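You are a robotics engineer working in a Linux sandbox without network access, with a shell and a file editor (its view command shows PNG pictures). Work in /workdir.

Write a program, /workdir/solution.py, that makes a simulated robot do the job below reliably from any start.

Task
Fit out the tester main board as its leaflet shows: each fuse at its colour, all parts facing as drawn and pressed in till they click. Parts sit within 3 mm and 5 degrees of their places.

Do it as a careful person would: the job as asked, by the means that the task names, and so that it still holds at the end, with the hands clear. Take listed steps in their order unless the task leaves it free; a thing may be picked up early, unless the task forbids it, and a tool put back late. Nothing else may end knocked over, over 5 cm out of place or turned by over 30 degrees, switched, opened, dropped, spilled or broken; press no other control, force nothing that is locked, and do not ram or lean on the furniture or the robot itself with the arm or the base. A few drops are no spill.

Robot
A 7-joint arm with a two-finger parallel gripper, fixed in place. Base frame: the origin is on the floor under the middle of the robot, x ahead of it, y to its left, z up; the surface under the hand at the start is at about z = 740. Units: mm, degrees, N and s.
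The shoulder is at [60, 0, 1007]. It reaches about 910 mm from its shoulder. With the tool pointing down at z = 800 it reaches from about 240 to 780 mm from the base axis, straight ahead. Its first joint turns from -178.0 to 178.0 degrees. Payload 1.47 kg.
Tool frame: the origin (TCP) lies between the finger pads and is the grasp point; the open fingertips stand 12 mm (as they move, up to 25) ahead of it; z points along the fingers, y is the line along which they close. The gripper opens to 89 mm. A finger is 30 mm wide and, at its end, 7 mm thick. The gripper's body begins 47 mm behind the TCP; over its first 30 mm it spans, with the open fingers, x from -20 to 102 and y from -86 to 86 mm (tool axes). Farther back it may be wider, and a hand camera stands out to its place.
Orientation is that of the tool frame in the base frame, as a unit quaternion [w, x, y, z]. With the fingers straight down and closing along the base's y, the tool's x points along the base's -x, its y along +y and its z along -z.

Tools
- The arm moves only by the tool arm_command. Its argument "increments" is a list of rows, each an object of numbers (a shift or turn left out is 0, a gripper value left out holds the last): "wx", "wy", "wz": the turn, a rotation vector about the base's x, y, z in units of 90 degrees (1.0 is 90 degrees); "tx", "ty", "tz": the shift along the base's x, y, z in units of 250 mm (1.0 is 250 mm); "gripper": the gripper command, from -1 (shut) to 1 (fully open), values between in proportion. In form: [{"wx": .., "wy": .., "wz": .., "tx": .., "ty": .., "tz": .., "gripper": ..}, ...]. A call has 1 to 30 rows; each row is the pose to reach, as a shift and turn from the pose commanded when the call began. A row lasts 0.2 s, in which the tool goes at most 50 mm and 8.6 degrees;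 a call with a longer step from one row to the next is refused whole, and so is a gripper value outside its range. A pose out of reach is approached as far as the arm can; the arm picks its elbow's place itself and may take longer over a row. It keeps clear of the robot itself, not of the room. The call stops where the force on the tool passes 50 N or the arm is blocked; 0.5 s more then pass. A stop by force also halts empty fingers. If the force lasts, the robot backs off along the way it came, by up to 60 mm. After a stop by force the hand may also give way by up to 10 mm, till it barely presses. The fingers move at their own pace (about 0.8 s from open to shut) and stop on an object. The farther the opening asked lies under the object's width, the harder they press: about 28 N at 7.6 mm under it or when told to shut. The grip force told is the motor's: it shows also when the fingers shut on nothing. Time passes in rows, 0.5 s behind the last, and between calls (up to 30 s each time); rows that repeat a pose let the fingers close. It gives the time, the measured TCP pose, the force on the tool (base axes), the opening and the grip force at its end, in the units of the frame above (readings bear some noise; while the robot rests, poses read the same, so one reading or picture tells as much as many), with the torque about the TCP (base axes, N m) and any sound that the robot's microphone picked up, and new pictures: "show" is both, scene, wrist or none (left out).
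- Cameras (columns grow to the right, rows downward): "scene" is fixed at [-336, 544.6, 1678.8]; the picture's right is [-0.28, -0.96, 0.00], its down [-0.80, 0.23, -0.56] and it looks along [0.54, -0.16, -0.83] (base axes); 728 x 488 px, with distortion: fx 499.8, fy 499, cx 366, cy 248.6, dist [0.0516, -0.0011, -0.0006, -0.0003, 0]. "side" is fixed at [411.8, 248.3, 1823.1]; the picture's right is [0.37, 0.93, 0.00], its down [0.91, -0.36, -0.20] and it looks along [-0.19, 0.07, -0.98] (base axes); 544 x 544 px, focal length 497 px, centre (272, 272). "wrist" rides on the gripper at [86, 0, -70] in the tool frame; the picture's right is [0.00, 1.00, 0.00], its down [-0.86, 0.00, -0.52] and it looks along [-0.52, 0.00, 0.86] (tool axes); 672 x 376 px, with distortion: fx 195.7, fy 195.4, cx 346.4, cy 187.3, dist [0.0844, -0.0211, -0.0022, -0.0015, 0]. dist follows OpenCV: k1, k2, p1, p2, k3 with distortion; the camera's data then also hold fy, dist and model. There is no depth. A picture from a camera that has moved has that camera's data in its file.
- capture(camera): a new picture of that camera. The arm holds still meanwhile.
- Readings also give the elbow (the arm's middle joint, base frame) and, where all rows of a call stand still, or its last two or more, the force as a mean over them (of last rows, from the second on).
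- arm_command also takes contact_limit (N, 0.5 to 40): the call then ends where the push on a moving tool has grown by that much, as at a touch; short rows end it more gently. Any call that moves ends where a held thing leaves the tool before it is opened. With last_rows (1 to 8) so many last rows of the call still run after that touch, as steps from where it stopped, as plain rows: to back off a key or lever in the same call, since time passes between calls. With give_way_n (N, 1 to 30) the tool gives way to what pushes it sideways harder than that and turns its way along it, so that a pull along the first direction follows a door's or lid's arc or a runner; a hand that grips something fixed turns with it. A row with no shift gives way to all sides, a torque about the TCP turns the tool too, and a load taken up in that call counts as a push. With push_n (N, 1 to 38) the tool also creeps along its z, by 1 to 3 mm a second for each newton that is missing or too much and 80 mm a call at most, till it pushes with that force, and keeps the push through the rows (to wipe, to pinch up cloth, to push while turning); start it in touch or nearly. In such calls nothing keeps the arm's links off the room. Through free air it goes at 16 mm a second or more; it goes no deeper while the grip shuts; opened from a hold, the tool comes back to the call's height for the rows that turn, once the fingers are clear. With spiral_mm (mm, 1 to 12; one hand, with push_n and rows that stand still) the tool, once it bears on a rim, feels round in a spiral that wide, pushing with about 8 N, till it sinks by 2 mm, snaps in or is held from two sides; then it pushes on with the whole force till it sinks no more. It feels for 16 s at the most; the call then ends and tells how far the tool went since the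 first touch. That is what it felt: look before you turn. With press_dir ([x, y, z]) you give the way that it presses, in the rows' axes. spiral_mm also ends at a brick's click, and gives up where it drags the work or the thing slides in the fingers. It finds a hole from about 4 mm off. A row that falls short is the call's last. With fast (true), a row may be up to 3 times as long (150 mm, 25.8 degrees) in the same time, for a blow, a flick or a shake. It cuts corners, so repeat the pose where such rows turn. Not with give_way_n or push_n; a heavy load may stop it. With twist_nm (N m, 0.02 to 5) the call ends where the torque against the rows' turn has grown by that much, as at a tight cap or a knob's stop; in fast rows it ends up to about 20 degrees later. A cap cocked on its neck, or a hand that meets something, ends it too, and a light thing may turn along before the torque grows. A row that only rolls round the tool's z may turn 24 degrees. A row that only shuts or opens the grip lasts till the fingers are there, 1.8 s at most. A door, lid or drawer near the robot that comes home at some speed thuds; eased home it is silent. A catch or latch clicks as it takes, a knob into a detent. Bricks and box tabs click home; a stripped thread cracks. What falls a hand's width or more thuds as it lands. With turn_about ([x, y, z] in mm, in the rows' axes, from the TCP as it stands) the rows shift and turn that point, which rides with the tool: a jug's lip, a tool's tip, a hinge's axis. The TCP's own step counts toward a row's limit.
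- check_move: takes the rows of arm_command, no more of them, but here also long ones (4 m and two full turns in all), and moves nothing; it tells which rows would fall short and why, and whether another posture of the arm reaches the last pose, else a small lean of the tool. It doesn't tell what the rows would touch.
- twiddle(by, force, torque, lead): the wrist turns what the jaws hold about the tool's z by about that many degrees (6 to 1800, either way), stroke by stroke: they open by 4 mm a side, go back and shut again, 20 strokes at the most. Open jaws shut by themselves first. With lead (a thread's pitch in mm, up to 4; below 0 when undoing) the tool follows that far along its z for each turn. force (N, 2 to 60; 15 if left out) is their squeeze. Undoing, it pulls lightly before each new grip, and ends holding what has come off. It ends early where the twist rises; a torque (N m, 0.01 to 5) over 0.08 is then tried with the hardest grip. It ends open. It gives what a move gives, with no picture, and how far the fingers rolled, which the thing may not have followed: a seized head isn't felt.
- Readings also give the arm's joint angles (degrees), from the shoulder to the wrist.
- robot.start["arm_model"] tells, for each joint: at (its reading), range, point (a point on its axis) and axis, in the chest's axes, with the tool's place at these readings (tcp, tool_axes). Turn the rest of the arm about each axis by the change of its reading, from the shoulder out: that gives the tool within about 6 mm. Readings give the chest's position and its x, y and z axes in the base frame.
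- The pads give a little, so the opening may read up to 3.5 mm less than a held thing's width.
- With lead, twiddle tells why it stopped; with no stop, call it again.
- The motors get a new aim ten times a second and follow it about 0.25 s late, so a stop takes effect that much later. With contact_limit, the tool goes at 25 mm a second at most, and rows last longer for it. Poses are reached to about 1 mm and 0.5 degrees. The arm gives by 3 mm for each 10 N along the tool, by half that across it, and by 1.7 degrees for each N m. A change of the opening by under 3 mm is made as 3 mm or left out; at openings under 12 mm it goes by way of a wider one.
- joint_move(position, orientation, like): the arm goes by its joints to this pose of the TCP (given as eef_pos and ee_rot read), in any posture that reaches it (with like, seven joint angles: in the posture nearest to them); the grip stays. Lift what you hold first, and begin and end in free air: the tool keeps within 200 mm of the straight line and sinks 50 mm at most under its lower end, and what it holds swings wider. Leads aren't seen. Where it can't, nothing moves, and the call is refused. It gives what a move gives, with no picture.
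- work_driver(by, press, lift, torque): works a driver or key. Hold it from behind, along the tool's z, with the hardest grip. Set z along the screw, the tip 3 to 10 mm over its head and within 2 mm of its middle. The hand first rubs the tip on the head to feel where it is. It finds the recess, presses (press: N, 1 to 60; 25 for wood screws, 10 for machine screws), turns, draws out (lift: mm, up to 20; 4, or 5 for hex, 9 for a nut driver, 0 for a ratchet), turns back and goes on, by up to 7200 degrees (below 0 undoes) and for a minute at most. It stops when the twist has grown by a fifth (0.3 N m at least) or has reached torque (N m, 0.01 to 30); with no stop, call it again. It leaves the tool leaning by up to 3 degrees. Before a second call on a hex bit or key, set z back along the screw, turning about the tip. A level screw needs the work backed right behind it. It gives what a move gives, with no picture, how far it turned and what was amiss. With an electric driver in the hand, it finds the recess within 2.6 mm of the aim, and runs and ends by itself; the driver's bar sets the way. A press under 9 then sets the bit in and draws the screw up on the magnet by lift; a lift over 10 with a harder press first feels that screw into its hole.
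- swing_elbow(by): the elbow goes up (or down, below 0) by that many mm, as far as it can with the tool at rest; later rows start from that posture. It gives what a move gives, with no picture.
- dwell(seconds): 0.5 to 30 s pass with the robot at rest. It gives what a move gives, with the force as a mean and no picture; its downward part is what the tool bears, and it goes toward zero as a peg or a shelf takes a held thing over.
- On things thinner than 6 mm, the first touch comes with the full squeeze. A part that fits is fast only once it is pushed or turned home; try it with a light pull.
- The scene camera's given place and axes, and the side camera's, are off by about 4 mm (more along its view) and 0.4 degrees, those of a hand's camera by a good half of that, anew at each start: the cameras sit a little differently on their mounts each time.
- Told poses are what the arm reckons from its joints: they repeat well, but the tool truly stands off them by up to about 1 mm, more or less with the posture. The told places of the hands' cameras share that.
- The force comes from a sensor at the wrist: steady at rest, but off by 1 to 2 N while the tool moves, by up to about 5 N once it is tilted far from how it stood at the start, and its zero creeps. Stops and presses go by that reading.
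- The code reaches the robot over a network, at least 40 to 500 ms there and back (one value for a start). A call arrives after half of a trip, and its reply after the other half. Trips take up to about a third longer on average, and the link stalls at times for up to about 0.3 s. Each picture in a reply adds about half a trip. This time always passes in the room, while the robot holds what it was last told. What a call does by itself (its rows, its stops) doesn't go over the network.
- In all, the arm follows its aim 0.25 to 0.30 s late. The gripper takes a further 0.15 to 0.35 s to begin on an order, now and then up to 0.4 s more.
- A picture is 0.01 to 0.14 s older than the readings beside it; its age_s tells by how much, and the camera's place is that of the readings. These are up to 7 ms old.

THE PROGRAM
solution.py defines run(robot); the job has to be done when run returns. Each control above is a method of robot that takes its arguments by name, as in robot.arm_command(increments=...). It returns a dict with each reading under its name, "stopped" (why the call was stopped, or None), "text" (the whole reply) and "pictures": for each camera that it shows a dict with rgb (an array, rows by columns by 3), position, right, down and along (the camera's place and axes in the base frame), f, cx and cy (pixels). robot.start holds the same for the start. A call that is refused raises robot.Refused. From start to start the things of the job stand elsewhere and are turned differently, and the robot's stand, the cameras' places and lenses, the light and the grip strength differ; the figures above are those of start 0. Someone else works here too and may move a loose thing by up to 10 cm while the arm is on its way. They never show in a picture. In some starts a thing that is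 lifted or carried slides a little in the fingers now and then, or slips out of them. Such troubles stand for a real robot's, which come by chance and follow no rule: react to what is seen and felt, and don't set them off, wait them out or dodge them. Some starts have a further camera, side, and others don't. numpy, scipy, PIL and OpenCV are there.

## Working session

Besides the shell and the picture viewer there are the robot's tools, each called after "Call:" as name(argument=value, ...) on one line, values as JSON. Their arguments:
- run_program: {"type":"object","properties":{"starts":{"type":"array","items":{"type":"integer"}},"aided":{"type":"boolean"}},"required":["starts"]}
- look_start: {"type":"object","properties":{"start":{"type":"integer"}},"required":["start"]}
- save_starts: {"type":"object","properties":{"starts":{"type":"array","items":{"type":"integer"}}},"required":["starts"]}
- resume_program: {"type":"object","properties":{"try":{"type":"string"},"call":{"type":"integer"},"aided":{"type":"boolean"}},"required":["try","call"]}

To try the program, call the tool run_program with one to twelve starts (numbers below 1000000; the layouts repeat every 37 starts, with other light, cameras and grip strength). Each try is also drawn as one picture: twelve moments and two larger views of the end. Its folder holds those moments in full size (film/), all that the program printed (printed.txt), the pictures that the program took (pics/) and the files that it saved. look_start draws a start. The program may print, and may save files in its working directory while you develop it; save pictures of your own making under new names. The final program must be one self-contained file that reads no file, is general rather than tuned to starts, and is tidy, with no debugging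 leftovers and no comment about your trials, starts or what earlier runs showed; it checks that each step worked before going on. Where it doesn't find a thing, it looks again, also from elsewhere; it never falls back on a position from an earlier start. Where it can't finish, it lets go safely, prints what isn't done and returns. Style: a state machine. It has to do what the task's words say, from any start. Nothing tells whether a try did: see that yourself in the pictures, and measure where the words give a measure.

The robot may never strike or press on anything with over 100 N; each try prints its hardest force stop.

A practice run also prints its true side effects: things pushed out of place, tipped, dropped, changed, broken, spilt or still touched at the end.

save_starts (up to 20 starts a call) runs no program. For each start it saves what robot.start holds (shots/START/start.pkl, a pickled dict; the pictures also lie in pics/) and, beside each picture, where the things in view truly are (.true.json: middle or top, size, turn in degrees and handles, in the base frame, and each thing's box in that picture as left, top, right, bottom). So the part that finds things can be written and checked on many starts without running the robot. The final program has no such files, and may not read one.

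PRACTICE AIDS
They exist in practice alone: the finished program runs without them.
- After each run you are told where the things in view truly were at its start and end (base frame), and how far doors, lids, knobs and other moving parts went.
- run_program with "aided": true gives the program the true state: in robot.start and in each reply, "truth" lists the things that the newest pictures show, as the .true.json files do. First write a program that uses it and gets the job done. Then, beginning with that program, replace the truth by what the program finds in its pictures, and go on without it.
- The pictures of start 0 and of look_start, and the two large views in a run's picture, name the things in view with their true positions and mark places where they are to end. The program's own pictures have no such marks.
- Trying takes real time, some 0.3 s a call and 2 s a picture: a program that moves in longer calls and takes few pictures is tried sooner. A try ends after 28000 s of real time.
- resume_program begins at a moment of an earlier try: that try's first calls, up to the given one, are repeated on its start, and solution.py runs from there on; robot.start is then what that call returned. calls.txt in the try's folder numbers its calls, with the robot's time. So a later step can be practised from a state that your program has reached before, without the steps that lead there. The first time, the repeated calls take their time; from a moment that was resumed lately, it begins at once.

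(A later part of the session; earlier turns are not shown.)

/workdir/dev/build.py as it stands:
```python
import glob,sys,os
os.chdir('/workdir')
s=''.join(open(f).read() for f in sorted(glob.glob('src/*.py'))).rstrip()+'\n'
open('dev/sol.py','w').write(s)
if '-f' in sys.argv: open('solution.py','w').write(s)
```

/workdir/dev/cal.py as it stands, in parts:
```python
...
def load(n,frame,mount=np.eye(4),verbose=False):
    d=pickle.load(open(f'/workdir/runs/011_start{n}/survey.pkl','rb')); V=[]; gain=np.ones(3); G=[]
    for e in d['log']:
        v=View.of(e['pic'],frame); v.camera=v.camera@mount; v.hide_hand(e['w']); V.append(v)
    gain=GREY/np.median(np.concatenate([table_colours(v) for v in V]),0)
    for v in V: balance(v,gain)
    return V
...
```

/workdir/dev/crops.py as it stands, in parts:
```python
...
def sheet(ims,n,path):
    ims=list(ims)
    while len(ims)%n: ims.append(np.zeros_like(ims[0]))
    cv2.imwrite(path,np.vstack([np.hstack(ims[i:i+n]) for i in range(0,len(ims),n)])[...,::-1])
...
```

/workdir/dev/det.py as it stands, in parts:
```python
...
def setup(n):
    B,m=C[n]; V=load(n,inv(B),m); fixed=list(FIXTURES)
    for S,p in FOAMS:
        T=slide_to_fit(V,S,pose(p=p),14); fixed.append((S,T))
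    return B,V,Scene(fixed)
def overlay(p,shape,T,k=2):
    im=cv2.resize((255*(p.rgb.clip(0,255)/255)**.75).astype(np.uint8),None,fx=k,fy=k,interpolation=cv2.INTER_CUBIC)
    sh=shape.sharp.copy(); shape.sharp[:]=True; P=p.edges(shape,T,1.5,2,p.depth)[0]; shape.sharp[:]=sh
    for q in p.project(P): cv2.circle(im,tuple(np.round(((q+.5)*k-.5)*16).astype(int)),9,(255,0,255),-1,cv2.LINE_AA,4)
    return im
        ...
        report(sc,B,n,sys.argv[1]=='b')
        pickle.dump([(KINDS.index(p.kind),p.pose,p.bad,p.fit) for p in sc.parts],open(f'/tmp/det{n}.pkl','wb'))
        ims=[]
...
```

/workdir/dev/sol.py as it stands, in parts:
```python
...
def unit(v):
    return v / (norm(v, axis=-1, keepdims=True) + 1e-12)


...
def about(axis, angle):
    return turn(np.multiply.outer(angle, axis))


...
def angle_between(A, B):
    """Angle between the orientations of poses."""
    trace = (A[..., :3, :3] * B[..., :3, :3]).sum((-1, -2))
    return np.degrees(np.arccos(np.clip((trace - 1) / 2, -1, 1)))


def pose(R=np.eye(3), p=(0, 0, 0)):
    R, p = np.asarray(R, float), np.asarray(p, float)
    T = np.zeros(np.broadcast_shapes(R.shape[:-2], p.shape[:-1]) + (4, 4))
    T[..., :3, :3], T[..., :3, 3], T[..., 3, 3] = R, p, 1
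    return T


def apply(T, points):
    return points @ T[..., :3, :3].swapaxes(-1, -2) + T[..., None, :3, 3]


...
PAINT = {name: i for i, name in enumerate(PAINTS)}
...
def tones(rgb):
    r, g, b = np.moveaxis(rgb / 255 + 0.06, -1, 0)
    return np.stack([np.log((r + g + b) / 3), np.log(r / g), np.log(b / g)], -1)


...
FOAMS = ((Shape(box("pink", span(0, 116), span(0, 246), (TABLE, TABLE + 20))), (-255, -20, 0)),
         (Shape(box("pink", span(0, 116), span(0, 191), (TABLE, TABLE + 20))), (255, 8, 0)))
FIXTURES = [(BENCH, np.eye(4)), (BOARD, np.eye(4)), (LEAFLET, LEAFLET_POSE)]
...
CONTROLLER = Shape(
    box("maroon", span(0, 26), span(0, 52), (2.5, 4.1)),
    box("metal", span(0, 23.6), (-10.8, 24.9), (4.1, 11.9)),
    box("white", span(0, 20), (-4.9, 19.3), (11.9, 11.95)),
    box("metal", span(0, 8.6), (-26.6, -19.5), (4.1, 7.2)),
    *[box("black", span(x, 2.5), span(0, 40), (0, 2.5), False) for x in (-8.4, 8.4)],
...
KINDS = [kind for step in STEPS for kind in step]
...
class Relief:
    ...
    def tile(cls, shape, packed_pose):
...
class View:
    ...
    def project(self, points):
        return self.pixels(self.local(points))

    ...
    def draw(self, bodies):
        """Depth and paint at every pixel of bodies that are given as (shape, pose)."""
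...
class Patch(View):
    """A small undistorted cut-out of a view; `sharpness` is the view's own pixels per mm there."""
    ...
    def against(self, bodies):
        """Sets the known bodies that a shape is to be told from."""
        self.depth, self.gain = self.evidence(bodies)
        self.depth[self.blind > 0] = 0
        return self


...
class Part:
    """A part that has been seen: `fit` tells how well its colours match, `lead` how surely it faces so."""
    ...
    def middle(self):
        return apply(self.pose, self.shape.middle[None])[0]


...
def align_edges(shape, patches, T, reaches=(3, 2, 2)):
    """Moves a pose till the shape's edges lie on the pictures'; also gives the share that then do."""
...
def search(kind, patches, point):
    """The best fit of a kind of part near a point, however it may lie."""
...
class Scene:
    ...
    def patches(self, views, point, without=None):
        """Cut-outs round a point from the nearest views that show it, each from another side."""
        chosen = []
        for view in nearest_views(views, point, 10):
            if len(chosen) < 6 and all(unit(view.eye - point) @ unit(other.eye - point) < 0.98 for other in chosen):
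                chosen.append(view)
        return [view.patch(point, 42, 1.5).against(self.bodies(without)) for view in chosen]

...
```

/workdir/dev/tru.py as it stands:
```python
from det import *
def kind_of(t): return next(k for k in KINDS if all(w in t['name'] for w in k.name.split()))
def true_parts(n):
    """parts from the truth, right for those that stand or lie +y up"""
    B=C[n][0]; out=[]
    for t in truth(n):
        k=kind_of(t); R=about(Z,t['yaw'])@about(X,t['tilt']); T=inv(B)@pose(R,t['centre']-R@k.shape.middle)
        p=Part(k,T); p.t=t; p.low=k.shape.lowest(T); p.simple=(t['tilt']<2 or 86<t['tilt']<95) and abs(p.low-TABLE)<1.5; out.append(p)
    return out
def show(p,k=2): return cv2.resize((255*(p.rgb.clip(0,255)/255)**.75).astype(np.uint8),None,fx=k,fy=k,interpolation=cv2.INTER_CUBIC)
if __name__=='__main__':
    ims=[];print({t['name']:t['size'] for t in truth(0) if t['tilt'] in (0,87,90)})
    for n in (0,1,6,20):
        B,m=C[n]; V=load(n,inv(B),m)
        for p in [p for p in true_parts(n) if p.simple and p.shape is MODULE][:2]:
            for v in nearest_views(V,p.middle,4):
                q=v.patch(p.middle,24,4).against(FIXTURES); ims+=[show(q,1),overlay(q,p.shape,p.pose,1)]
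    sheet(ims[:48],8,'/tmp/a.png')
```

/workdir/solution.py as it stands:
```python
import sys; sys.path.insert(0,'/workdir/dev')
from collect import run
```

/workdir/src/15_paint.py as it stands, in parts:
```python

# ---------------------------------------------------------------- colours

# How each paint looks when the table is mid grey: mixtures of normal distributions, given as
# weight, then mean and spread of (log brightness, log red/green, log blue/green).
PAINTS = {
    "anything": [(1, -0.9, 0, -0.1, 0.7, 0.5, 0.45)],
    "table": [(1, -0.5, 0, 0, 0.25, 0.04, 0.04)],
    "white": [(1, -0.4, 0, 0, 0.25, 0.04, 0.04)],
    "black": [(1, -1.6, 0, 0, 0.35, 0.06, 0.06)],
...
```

View /tmp/a.png

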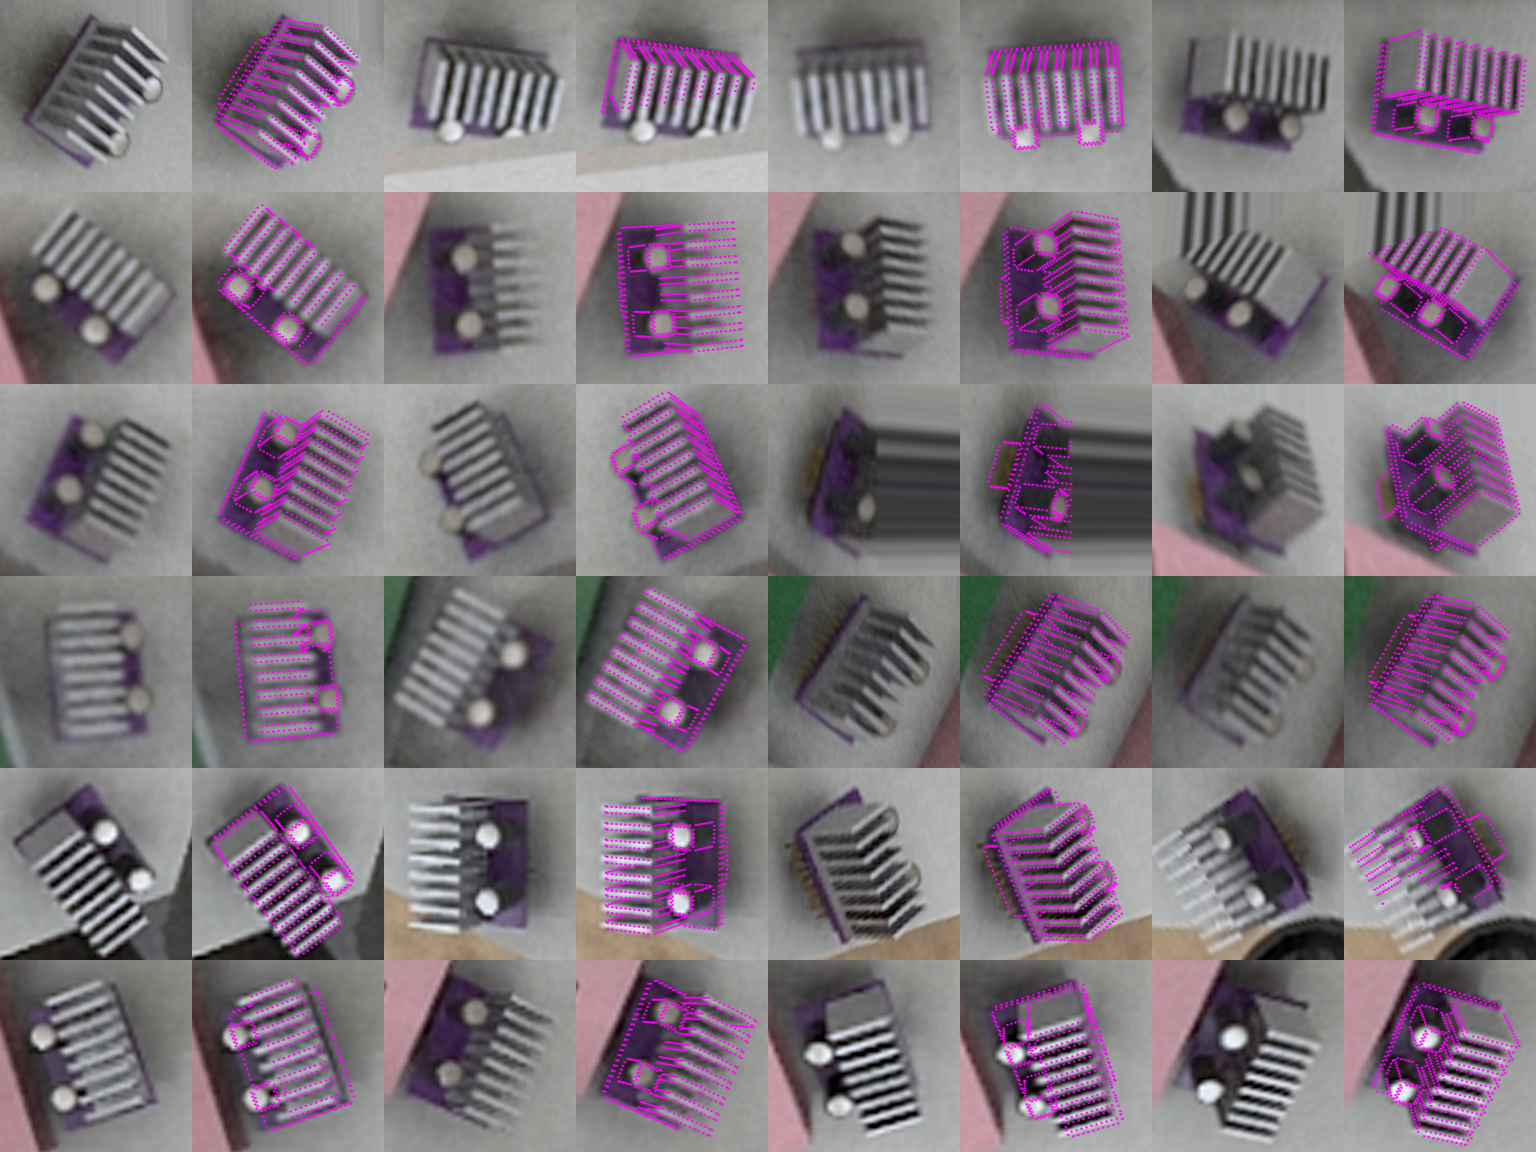

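```bash
cd /workdir/dev; cat > mkitems.py <<'E'
"""labelled patches: (start, kind index, pose, simple, [patches against everything else])"""
from tru import *
items=[]
for n in STARTS:
    B,V,sc=setup(n); parts=[p for p in true_parts(n)]
    det=[Part(KINDS[k],T,fit=fit) for k,T,bad,fit in pickle.load(open(f'/tmp/det{n}.pkl','rb')) if not bad]
    for p in parts:
        if not p.simple:
            c=[d for d in det if d.kind is p.kind and norm(d.middle-p.middle)<3]
            p.known=bool(c) or p.t['tilt']<2
            if c and p.t['tilt']>=2: p.pose=c[0].pose
        else: p.known=True
    c=[d for d in det if d.shape is CONTROLLER and not(abs(d.middle[0])<200 and d.middle[1]>112)]
    if c: c=max(c,key=lambda d:d.fit); c.known=n!=12; c.simple=False; c.t=None; parts.append(c)
    sc.parts=parts
    for p in parts:
        ps=sc.patches(V,p.middle,p)
        for q in ps: q.gain=None; q.own_rays=None; q.rgb=q.rgb.astype(np.float16); q.paint=None; q.depth=None
        items.append(dict(n=n,k=KINDS.index(p.kind),T=p.pose,simple=p.simple,known=p.known,t=p.t,patches=ps,foams=[T for _,T in sc.fixed[3:]]))
pickle.dump(items,open('/workdir/dev/items.pkl','wb')); print(len(items),sum(i['known'] for i in items),sum(i['simple'] for i in items))
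E
cat > items.py <<'E'
from tru import *
def bodies_of(it,I,me=False):
    return FIXTURES+[(S,T) for (S,_),T in zip(FOAMS,it['foams'])]+[(KINDS[o['k']].shape,o['T']) for o in I if o['n']==it['n'] and o.get('g')==it.get('g') and (me or o is not it)]
def wake(q):
    h=len(q.rgb)//2; xy=(np.dstack(np.indices((2*h,2*h))[::-1])-h)/q.focal[0]
    return Patch(q.rgb.astype(np.float32),q.camera,q.focal[0],q.blind,np.dstack([xy,np.ones(xy.shape[:2])]).astype(np.float32),q.sharpness)
def load_items(f='items.pkl'): return pickle.load(open('/workdir/dev/'+f,'rb'))
E
cat > learn.py <<'E'
from items import *
import collections,os
I=load_items(); S=collections.defaultdict(list); rng=np.random.default_rng(0)
if os.path.exists('items2.pkl'): I+=load_items('items2.pkl')
for it in I:
    if not it['known']: continue
    shape=KINDS[it['k']].shape; unknown=[(KINDS[o['k']].shape,o['T']) for o in I if o['n']==it['n'] and o.get('g')==it.get('g') and not o['known']]
    for q in map(wake,it['patches']):
        d,paint=q.draw(bodies_of(it,I,True)); own=q.draw([(shape,it['T'])])[0]<=d; own&=d<1e3
        ok=(q.blind==0)&(cv2.dilate((q.draw(unknown)[0]<1e3).astype(np.uint8),np.ones((21,21)))==0)
        allp=q.draw(bodies_of(it,I,True)[5:])[0]<=d; allp&=d<1e3
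        dist=cv2.distanceTransform((~allp).astype(np.uint8),cv2.DIST_L2,3)/1.5; inner=cv2.distanceTransform(own.astype(np.uint8),cv2.DIST_L2,3)>1.2
        take=ok&(inner|(dist>1)&(rng.random(d.shape)<.05+.6*np.exp(-dist/6)))
        t=tones(q.rgb.clip(0,300))
        for j in np.unique(paint[take]): S[j].append(t[take&(paint==j)])
def em(x,K):
    x=x[rng.permutation(len(x))[:20000]].astype(float); best=None
    for rep in range(3):
        m=x[rng.choice(len(x),K)]; s=np.tile(x.std(0),(K,1)); w=np.ones(K)/K
        for i in range(60):
            p=w*np.exp(-.5*(((x[:,None]-m)/s)**2).sum(2))/s.prod(1); tot=p.sum(1,keepdims=True)+.05; r=p/tot
            w=r.sum(0)/r.sum(); m=r.T@x/r.sum(0)[:,None]; s=np.sqrt((r[:,:,None]*(x[:,None]-m)**2).sum(0)/r.sum(0)[:,None]+[.05**2,.02**2,.02**2])
        if best is None or np.log(tot).mean()>best[0]: best=(np.log(tot).mean(),np.c_[w,m,s*1.08])
    return best[1][np.argsort(-best[1][:,0])]
K=dict(anything=4,table=4,laminate=4,pink=3,white=2,black=3,metal=2,fins=3,gold=3,purple=3,maroon=3,blue=4,green=4,red=3,yellow=3,orange=3,hole=2,screw=2,lettering=2)
out='''

# ---------------------------------------------------------------- colours

# How each paint looks when the table is mid grey: mixtures of normal distributions, given as
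# weight, then mean and spread of (log brightness, log red/green, log blue/green).
PAINTS = {
'''
f=lambda r:'('+', '.join(f'{v:.2f}'.replace('-0.00','0.00') for v in r)+')'
for name,j in PAINT.items():
    x=np.concatenate(S[j]); g=em(x,K[name]); print(name,len(x),np.median(x,0),x.std(0))
    rows=[f(r) for r in g]; ind=' '*(9+len(name))
    out+=f'    "{name}": ['+(',\n'+ind).join(', '.join(rows[i:i+2]) for i in range(0,len(rows),2))+'],\n'
open('../src/15_paint.py','w').write(out+'}\n')
E
export OMP_NUM_THREADS=1 OPENBLAS_NUM_THREADS=1; cp ../src/15_paint.py paint_hand.txt; python3 mkitems.py && python3 learn.py && python3 build.py; ls -la items.pkl
```

```text
204 195 133
anything 116546 [-0.74  0.02 -0.05] [0.56 0.11 0.11]
table 1094319 [-0.57 -0.01 -0.01] [0.26 0.04 0.04]
white 52196 [-0.31 -0.   -0.  ] [0.28 0.03 0.04]
black 178147 [-1.74  0.02  0.  ] [0.42 0.15 0.23]
metal 125080 [-0.61  0.01 -0.01] [0.4  0.12 0.07]
fins 228311 [-1.02 -0.    0.02] [0.43 0.05 0.06]
gold 77159 [-1.26  0.18 -0.45] [0.54 0.11 0.25]
pink 309847 [-0.55  0.32  0.08] [0.34 0.09 0.05]
laminate 120311 [-1.39 -0.32 -0.23] [0.39 0.17 0.12]
purple 91475 [-1.39  0.19  0.29] [0.38 0.16 0.23]
maroon 36378 [-1.19  0.62 -0.03] [0.33 0.24 0.08]
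blue 467333 [-0.92 -0.33  0.5 ] [0.29 0.11 0.11]
green 419140 [-0.96 -0.59 -0.45] [0.28 0.16 0.1 ]
red 66568 [-0.97  1.02 -0.05] [0.25 0.26 0.06]
yellow 81354 [-0.61  0.12 -1.07] [0.25 0.05 0.34]
orange 70619 [-0.74  0.51 -0.7 ] [0.24 0.09 0.25]
hole 237 [-1.91 -0.56 -0.48] [0.35 0.13 0.12]
screw 5240 [-1.14 -0.17 -0.22] [0.28 0.17 0.11]
lettering 15162 [-0.96 -0.09  0.21] [0.37 0.1  0.13]
-rw-r--r-- 1 agent agent 124475062 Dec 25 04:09 items.pkl
```

```bash
cd /workdir/dev; cat > ev.py <<'E'
from items import *
import multiprocessing as mp, sol
I=load_items(sys.argv[2] if len(sys.argv)>2 else 'items.pkl')
def err(kind,A,T):
    a=angle_between(A,T); f=angle_between(A@HALF_TURN,T); m=kind.shape.middle[None]
    return norm(apply(A,m)-apply(T,m)),min(a,f),(f<a) and not kind.reversible
def one(i):
    it=I[i]; kind=KINDS[it['k']]; ps=[wake(q).against(bodies_of(it,I)) for q in it['patches']]
    t=time.time(); p=search(kind,ps,apply(it['T'],kind.shape.corners[0].mean(0)[None])[0]+np.random.default_rng(i).normal(size=3)*3)
    return (i,*err(kind,p.pose,it['T']),p.fit,p.edges,p.lead,time.time()-t),p.pose
if __name__=='__main__':
    names={'m':MODULE,'r':RELAY,'t':TERMINAL,'c':CONTROLLER}
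    for key in sys.argv[1]:
        idx=[i for i,it in enumerate(I) if (KINDS[it['k']].shape is names[key] if key!='f' else KINDS[it['k']].reversible)]
        with mp.Pool(2) as pool: out=pool.map(one,idx)
        R=np.array([o[0] for o in out]); known=np.array([I[i]['known'] for i in idx]); bad=(R[:,1]>2.5)|(R[:,2]>7)|(R[:,3]>0)
        print(key,len(R),'bad',(bad&known).sum(),'pct50/90 d',np.percentile(R[known,1],[50,90]),'a',np.percentile(R[known,2],[50,90]),'fit',np.percentile(R[~bad,4],[0,10,50]),'e',np.percentile(R[~bad,5],[0,10,50]),'lead',np.percentile(R[~bad,6],[0,10,50]).round(),'t',R[:,7].mean().round(2))
        ims=[]
        for r,o in list(zip(R,out)):
            i=int(r[0]); it=I[i]
            if (r[1]>2.5 or r[2]>7 or r[3] or not it['known']) and len(ims)<48:
                print(f"  #{i} s{it['n']} {'' if it['known'] else '?'}{'S' if it['simple'] else ''} d{r[1]:.1f} a{r[2]:.0f} flip{r[3]:.0f} fit{r[4]:.1f} e{r[5]:.2f} l{r[6]:.0f}")
                for q in (it['patches']*4)[:4]:
                    im=overlay(wake(q).against(bodies_of(it,I)),KINDS[it['k']].shape,o[1])[36:216,36:216].copy(); cv2.putText(im,str(i),(3,14),0,.5,(0,255,255)); ims.append(im)
        if ims: sheet(ims,8,f'/tmp/ev{key}.png')
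E
export OMP_NUM_THREADS=1 OPENBLAS_NUM_THREADS=1; python3 ev.py mrtfc
```

```text
m 48 bad 13 pct50/90 d [1.39 2.28] a [ 4.89 11.28] fit [1.64 1.72 2.13] e [0.36 0.44 0.53] lead [159. 217. 439.] t 0.48
  #18 s1 S d0.7 a15 flip0 fit1.8 e0.36 l515
  #20 s1 S d1.9 a16 flip0 fit1.4 e0.36 l48
  #35 s2  d2.2 a15 flip0 fit2.6 e0.44 l74
  #52 s4 S d1.4 a9 flip0 fit1.3 e0.43 l469
  #54 s4 S d1.0 a16 flip0 fit1.3 e0.40 l235
  #68 s6  d2.7 a13 flip0 fit2.7 e0.48 l340
  #70 s6 S d3.6 a4 flip0 fit1.9 e0.48 l364
  #71 s6 S d1.9 a10 flip0 fit2.1 e0.46 l405
  #102 s10 ? d1.6 a113 flip0 fit2.2 e0.50 l338
  #122 s12 S d2.0 a7 flip0 fit1.7 e0.41 l498
  #137 s13 S d1.1 a9 flip0 fit1.8 e0.54 l380
  #153 s20 S d1.8 a7 flip0 fit2.1 e0.51 l379
r 48 bad 1 pct50/90 d [0.66 1.46] a [0.71 1.39] fit [3.07 3.36 3.55] e [0.48 0.54 0.63] lead [ 17. 115. 243.] t 0.34
  #140 s13  d6.9 a53 flip1 fit2.2 e0.30 l73
t 48 bad 2 pct50/90 d [1.1  1.73] a [0.87 1.47] fit [2.79 3.23 3.6 ] e [0.37 0.5  0.66] lead [ 54. 182. 252.] t 0.19
  #81 s6  d1.8 a1 flip1 fit2.7 e0.67 l5
  #82 s6 ? d7.9 a9 flip0 fit2.2 e0.42 l1
  #97 s9 S d6.3 a85 flip0 fit2.7 e0.32 l100
  #116 s10 ? d0.9 a1 flip0 fit3.0 e0.59 l279
  #148 s13 ? d1.7 a1 flip0 fit3.4 e0.70 l338
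  #166 s20 ? d1.7 a1 flip0 fit3.2 e0.67 l598
  #199 s24 ? d2.1 a0 flip0 fit3.5 e0.52 l245
  #201 s24 ? d3.0 a1 flip0 fit3.4 e0.51 l276
  #202 s24 ? d1.5 a1 flip0 fit2.9 e0.55 l379
f 48 bad 0 pct50/90 d [0.85 1.31] a [0.81 1.37] fit [2.7  2.93 3.2 ] e [0.42 0.55 0.69] lead [304. 408. 615.] t 0.19
c 12 bad 4 pct50/90 d [1.67 3.04] a [3.8  8.01] fit [1.77 1.9  2.1 ] e [0.35 0.41 0.57] lead [120. 277. 483.] t 0.43
  #33 s1  d3.6 a2 flip0 fit2.0 e0.52 l1732
  #101 s9  d0.2 a19 flip0 fit2.3 e0.73 l2295
  #118 s10  d0.9 a8 flip0 fit2.5 e0.60 l1340
  #135 s12 ? d15.5 a96 flip0 fit1.9 e0.37 l990
  #152 s13  d3.0 a3 flip0 fit2.8 e0.58 l242
```

View /tmp/evc.png

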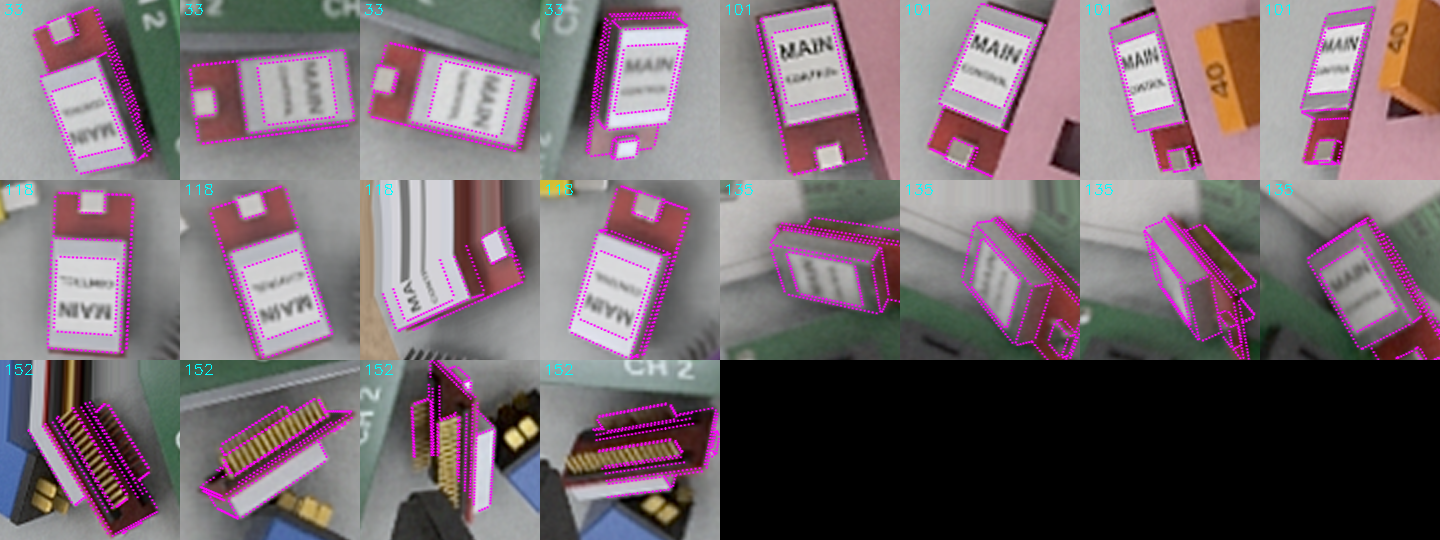

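View /tmp/evt.png

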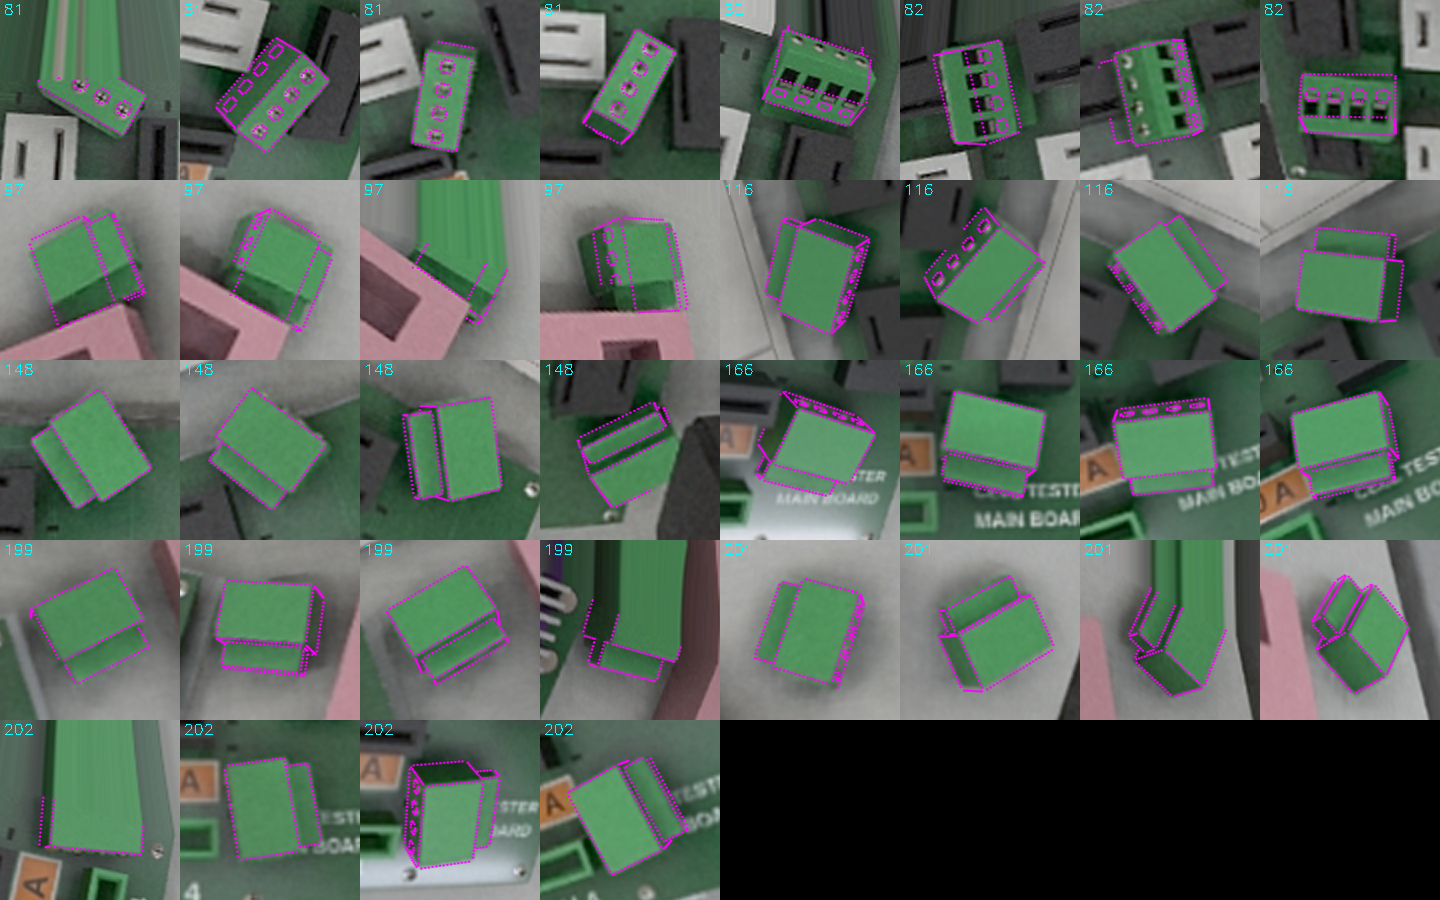

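```bash
cd /workdir/dev; cat > tex.py <<'E'
from items import *
I=load_items()
def face(it,T,axis,val,us,vs,sign):
    out=[]
    for q in map(wake,it['patches']):
        P=np.zeros((len(vs),len(us),3)); o=[a for a in range(3) if a!=axis]; P[...,axis]=val; P[...,o[0]]=us[None]; P[...,o[1]]=vs[:,None]
        if sign*unit(q.eye-T[:3,3])@T[:3,axis]<.45: continue
        at=q.project(apply(T,P.reshape(-1,3))).reshape(len(vs),len(us),2); ok=cv2.remap(1-q.blind,at,None,cv2.INTER_NEAREST)
        if ok.mean()>.98: out.append(cv2.remap(q.rgb,at,None,cv2.INTER_CUBIC))
    return out
def tile(ims):
    im=(255*(np.median(ims,0).clip(0,255)/255)**.75).astype(np.uint8).copy()
    for a in range(0,400,50):
        for b in range(0,400,50): cv2.circle(im,(a,b),1,(255,0,255),-1)
    return im
us=np.arange(-20,20,.1); T=[]
it=I[82]; print(it['t']); ps=[wake(q).against(bodies_of(it,I)) for q in it['patches']]
B=C[it['n']][0]; best=None
for R in (about(Z,it['t']['yaw'])@about(X,56),about(Z,it['t']['yaw'])@about(X,-56)):
    P=inv(B)@pose(R,it['t']['centre']-R@TERMINAL.middle); P,e=align_edges(TERMINAL,ps,P,(4,3,3,2,2)); print(e,P[:3,1])
    if P[2,1]<0: best=P
T.append(tile(face(it,best,1,-7.2,us,np.arange(30,-10,-.1),-1)))
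for shape,z in ((TERMINAL,19.6),(RELAY,33.5),(RELAY,0)):
    ims=[]
    for it in I:
        if KINDS[it['k']].shape is shape and it['known']:
            ps=[wake(q).against(bodies_of(it,I)) for q in it['patches']]; P,e=align_edges(shape,ps,it['T'],(3,2,2))
            ims+=face(it,P,2,z,us,-us,1 if z else -1)
    print(len(ims)); T.append(tile(ims))
sheet(T,4,'/tmp/a.png')
E
python3 tex.py
```

```text
{'name': 'green terminal block', 'centre': [584.0, 251.0, 763.0], 'size': [31.0, 15.0, 28.0], 'yaw': -2.0, 'tilt': 56, 'foot_top_z': [749.0, 777.0], 'box': [266, 270, 289, 283]}
0.29767108535984005 [-0.55  0.05  0.83]
0.7032721588286758 [-0.53  0.03 -0.84]
33
41
46
```

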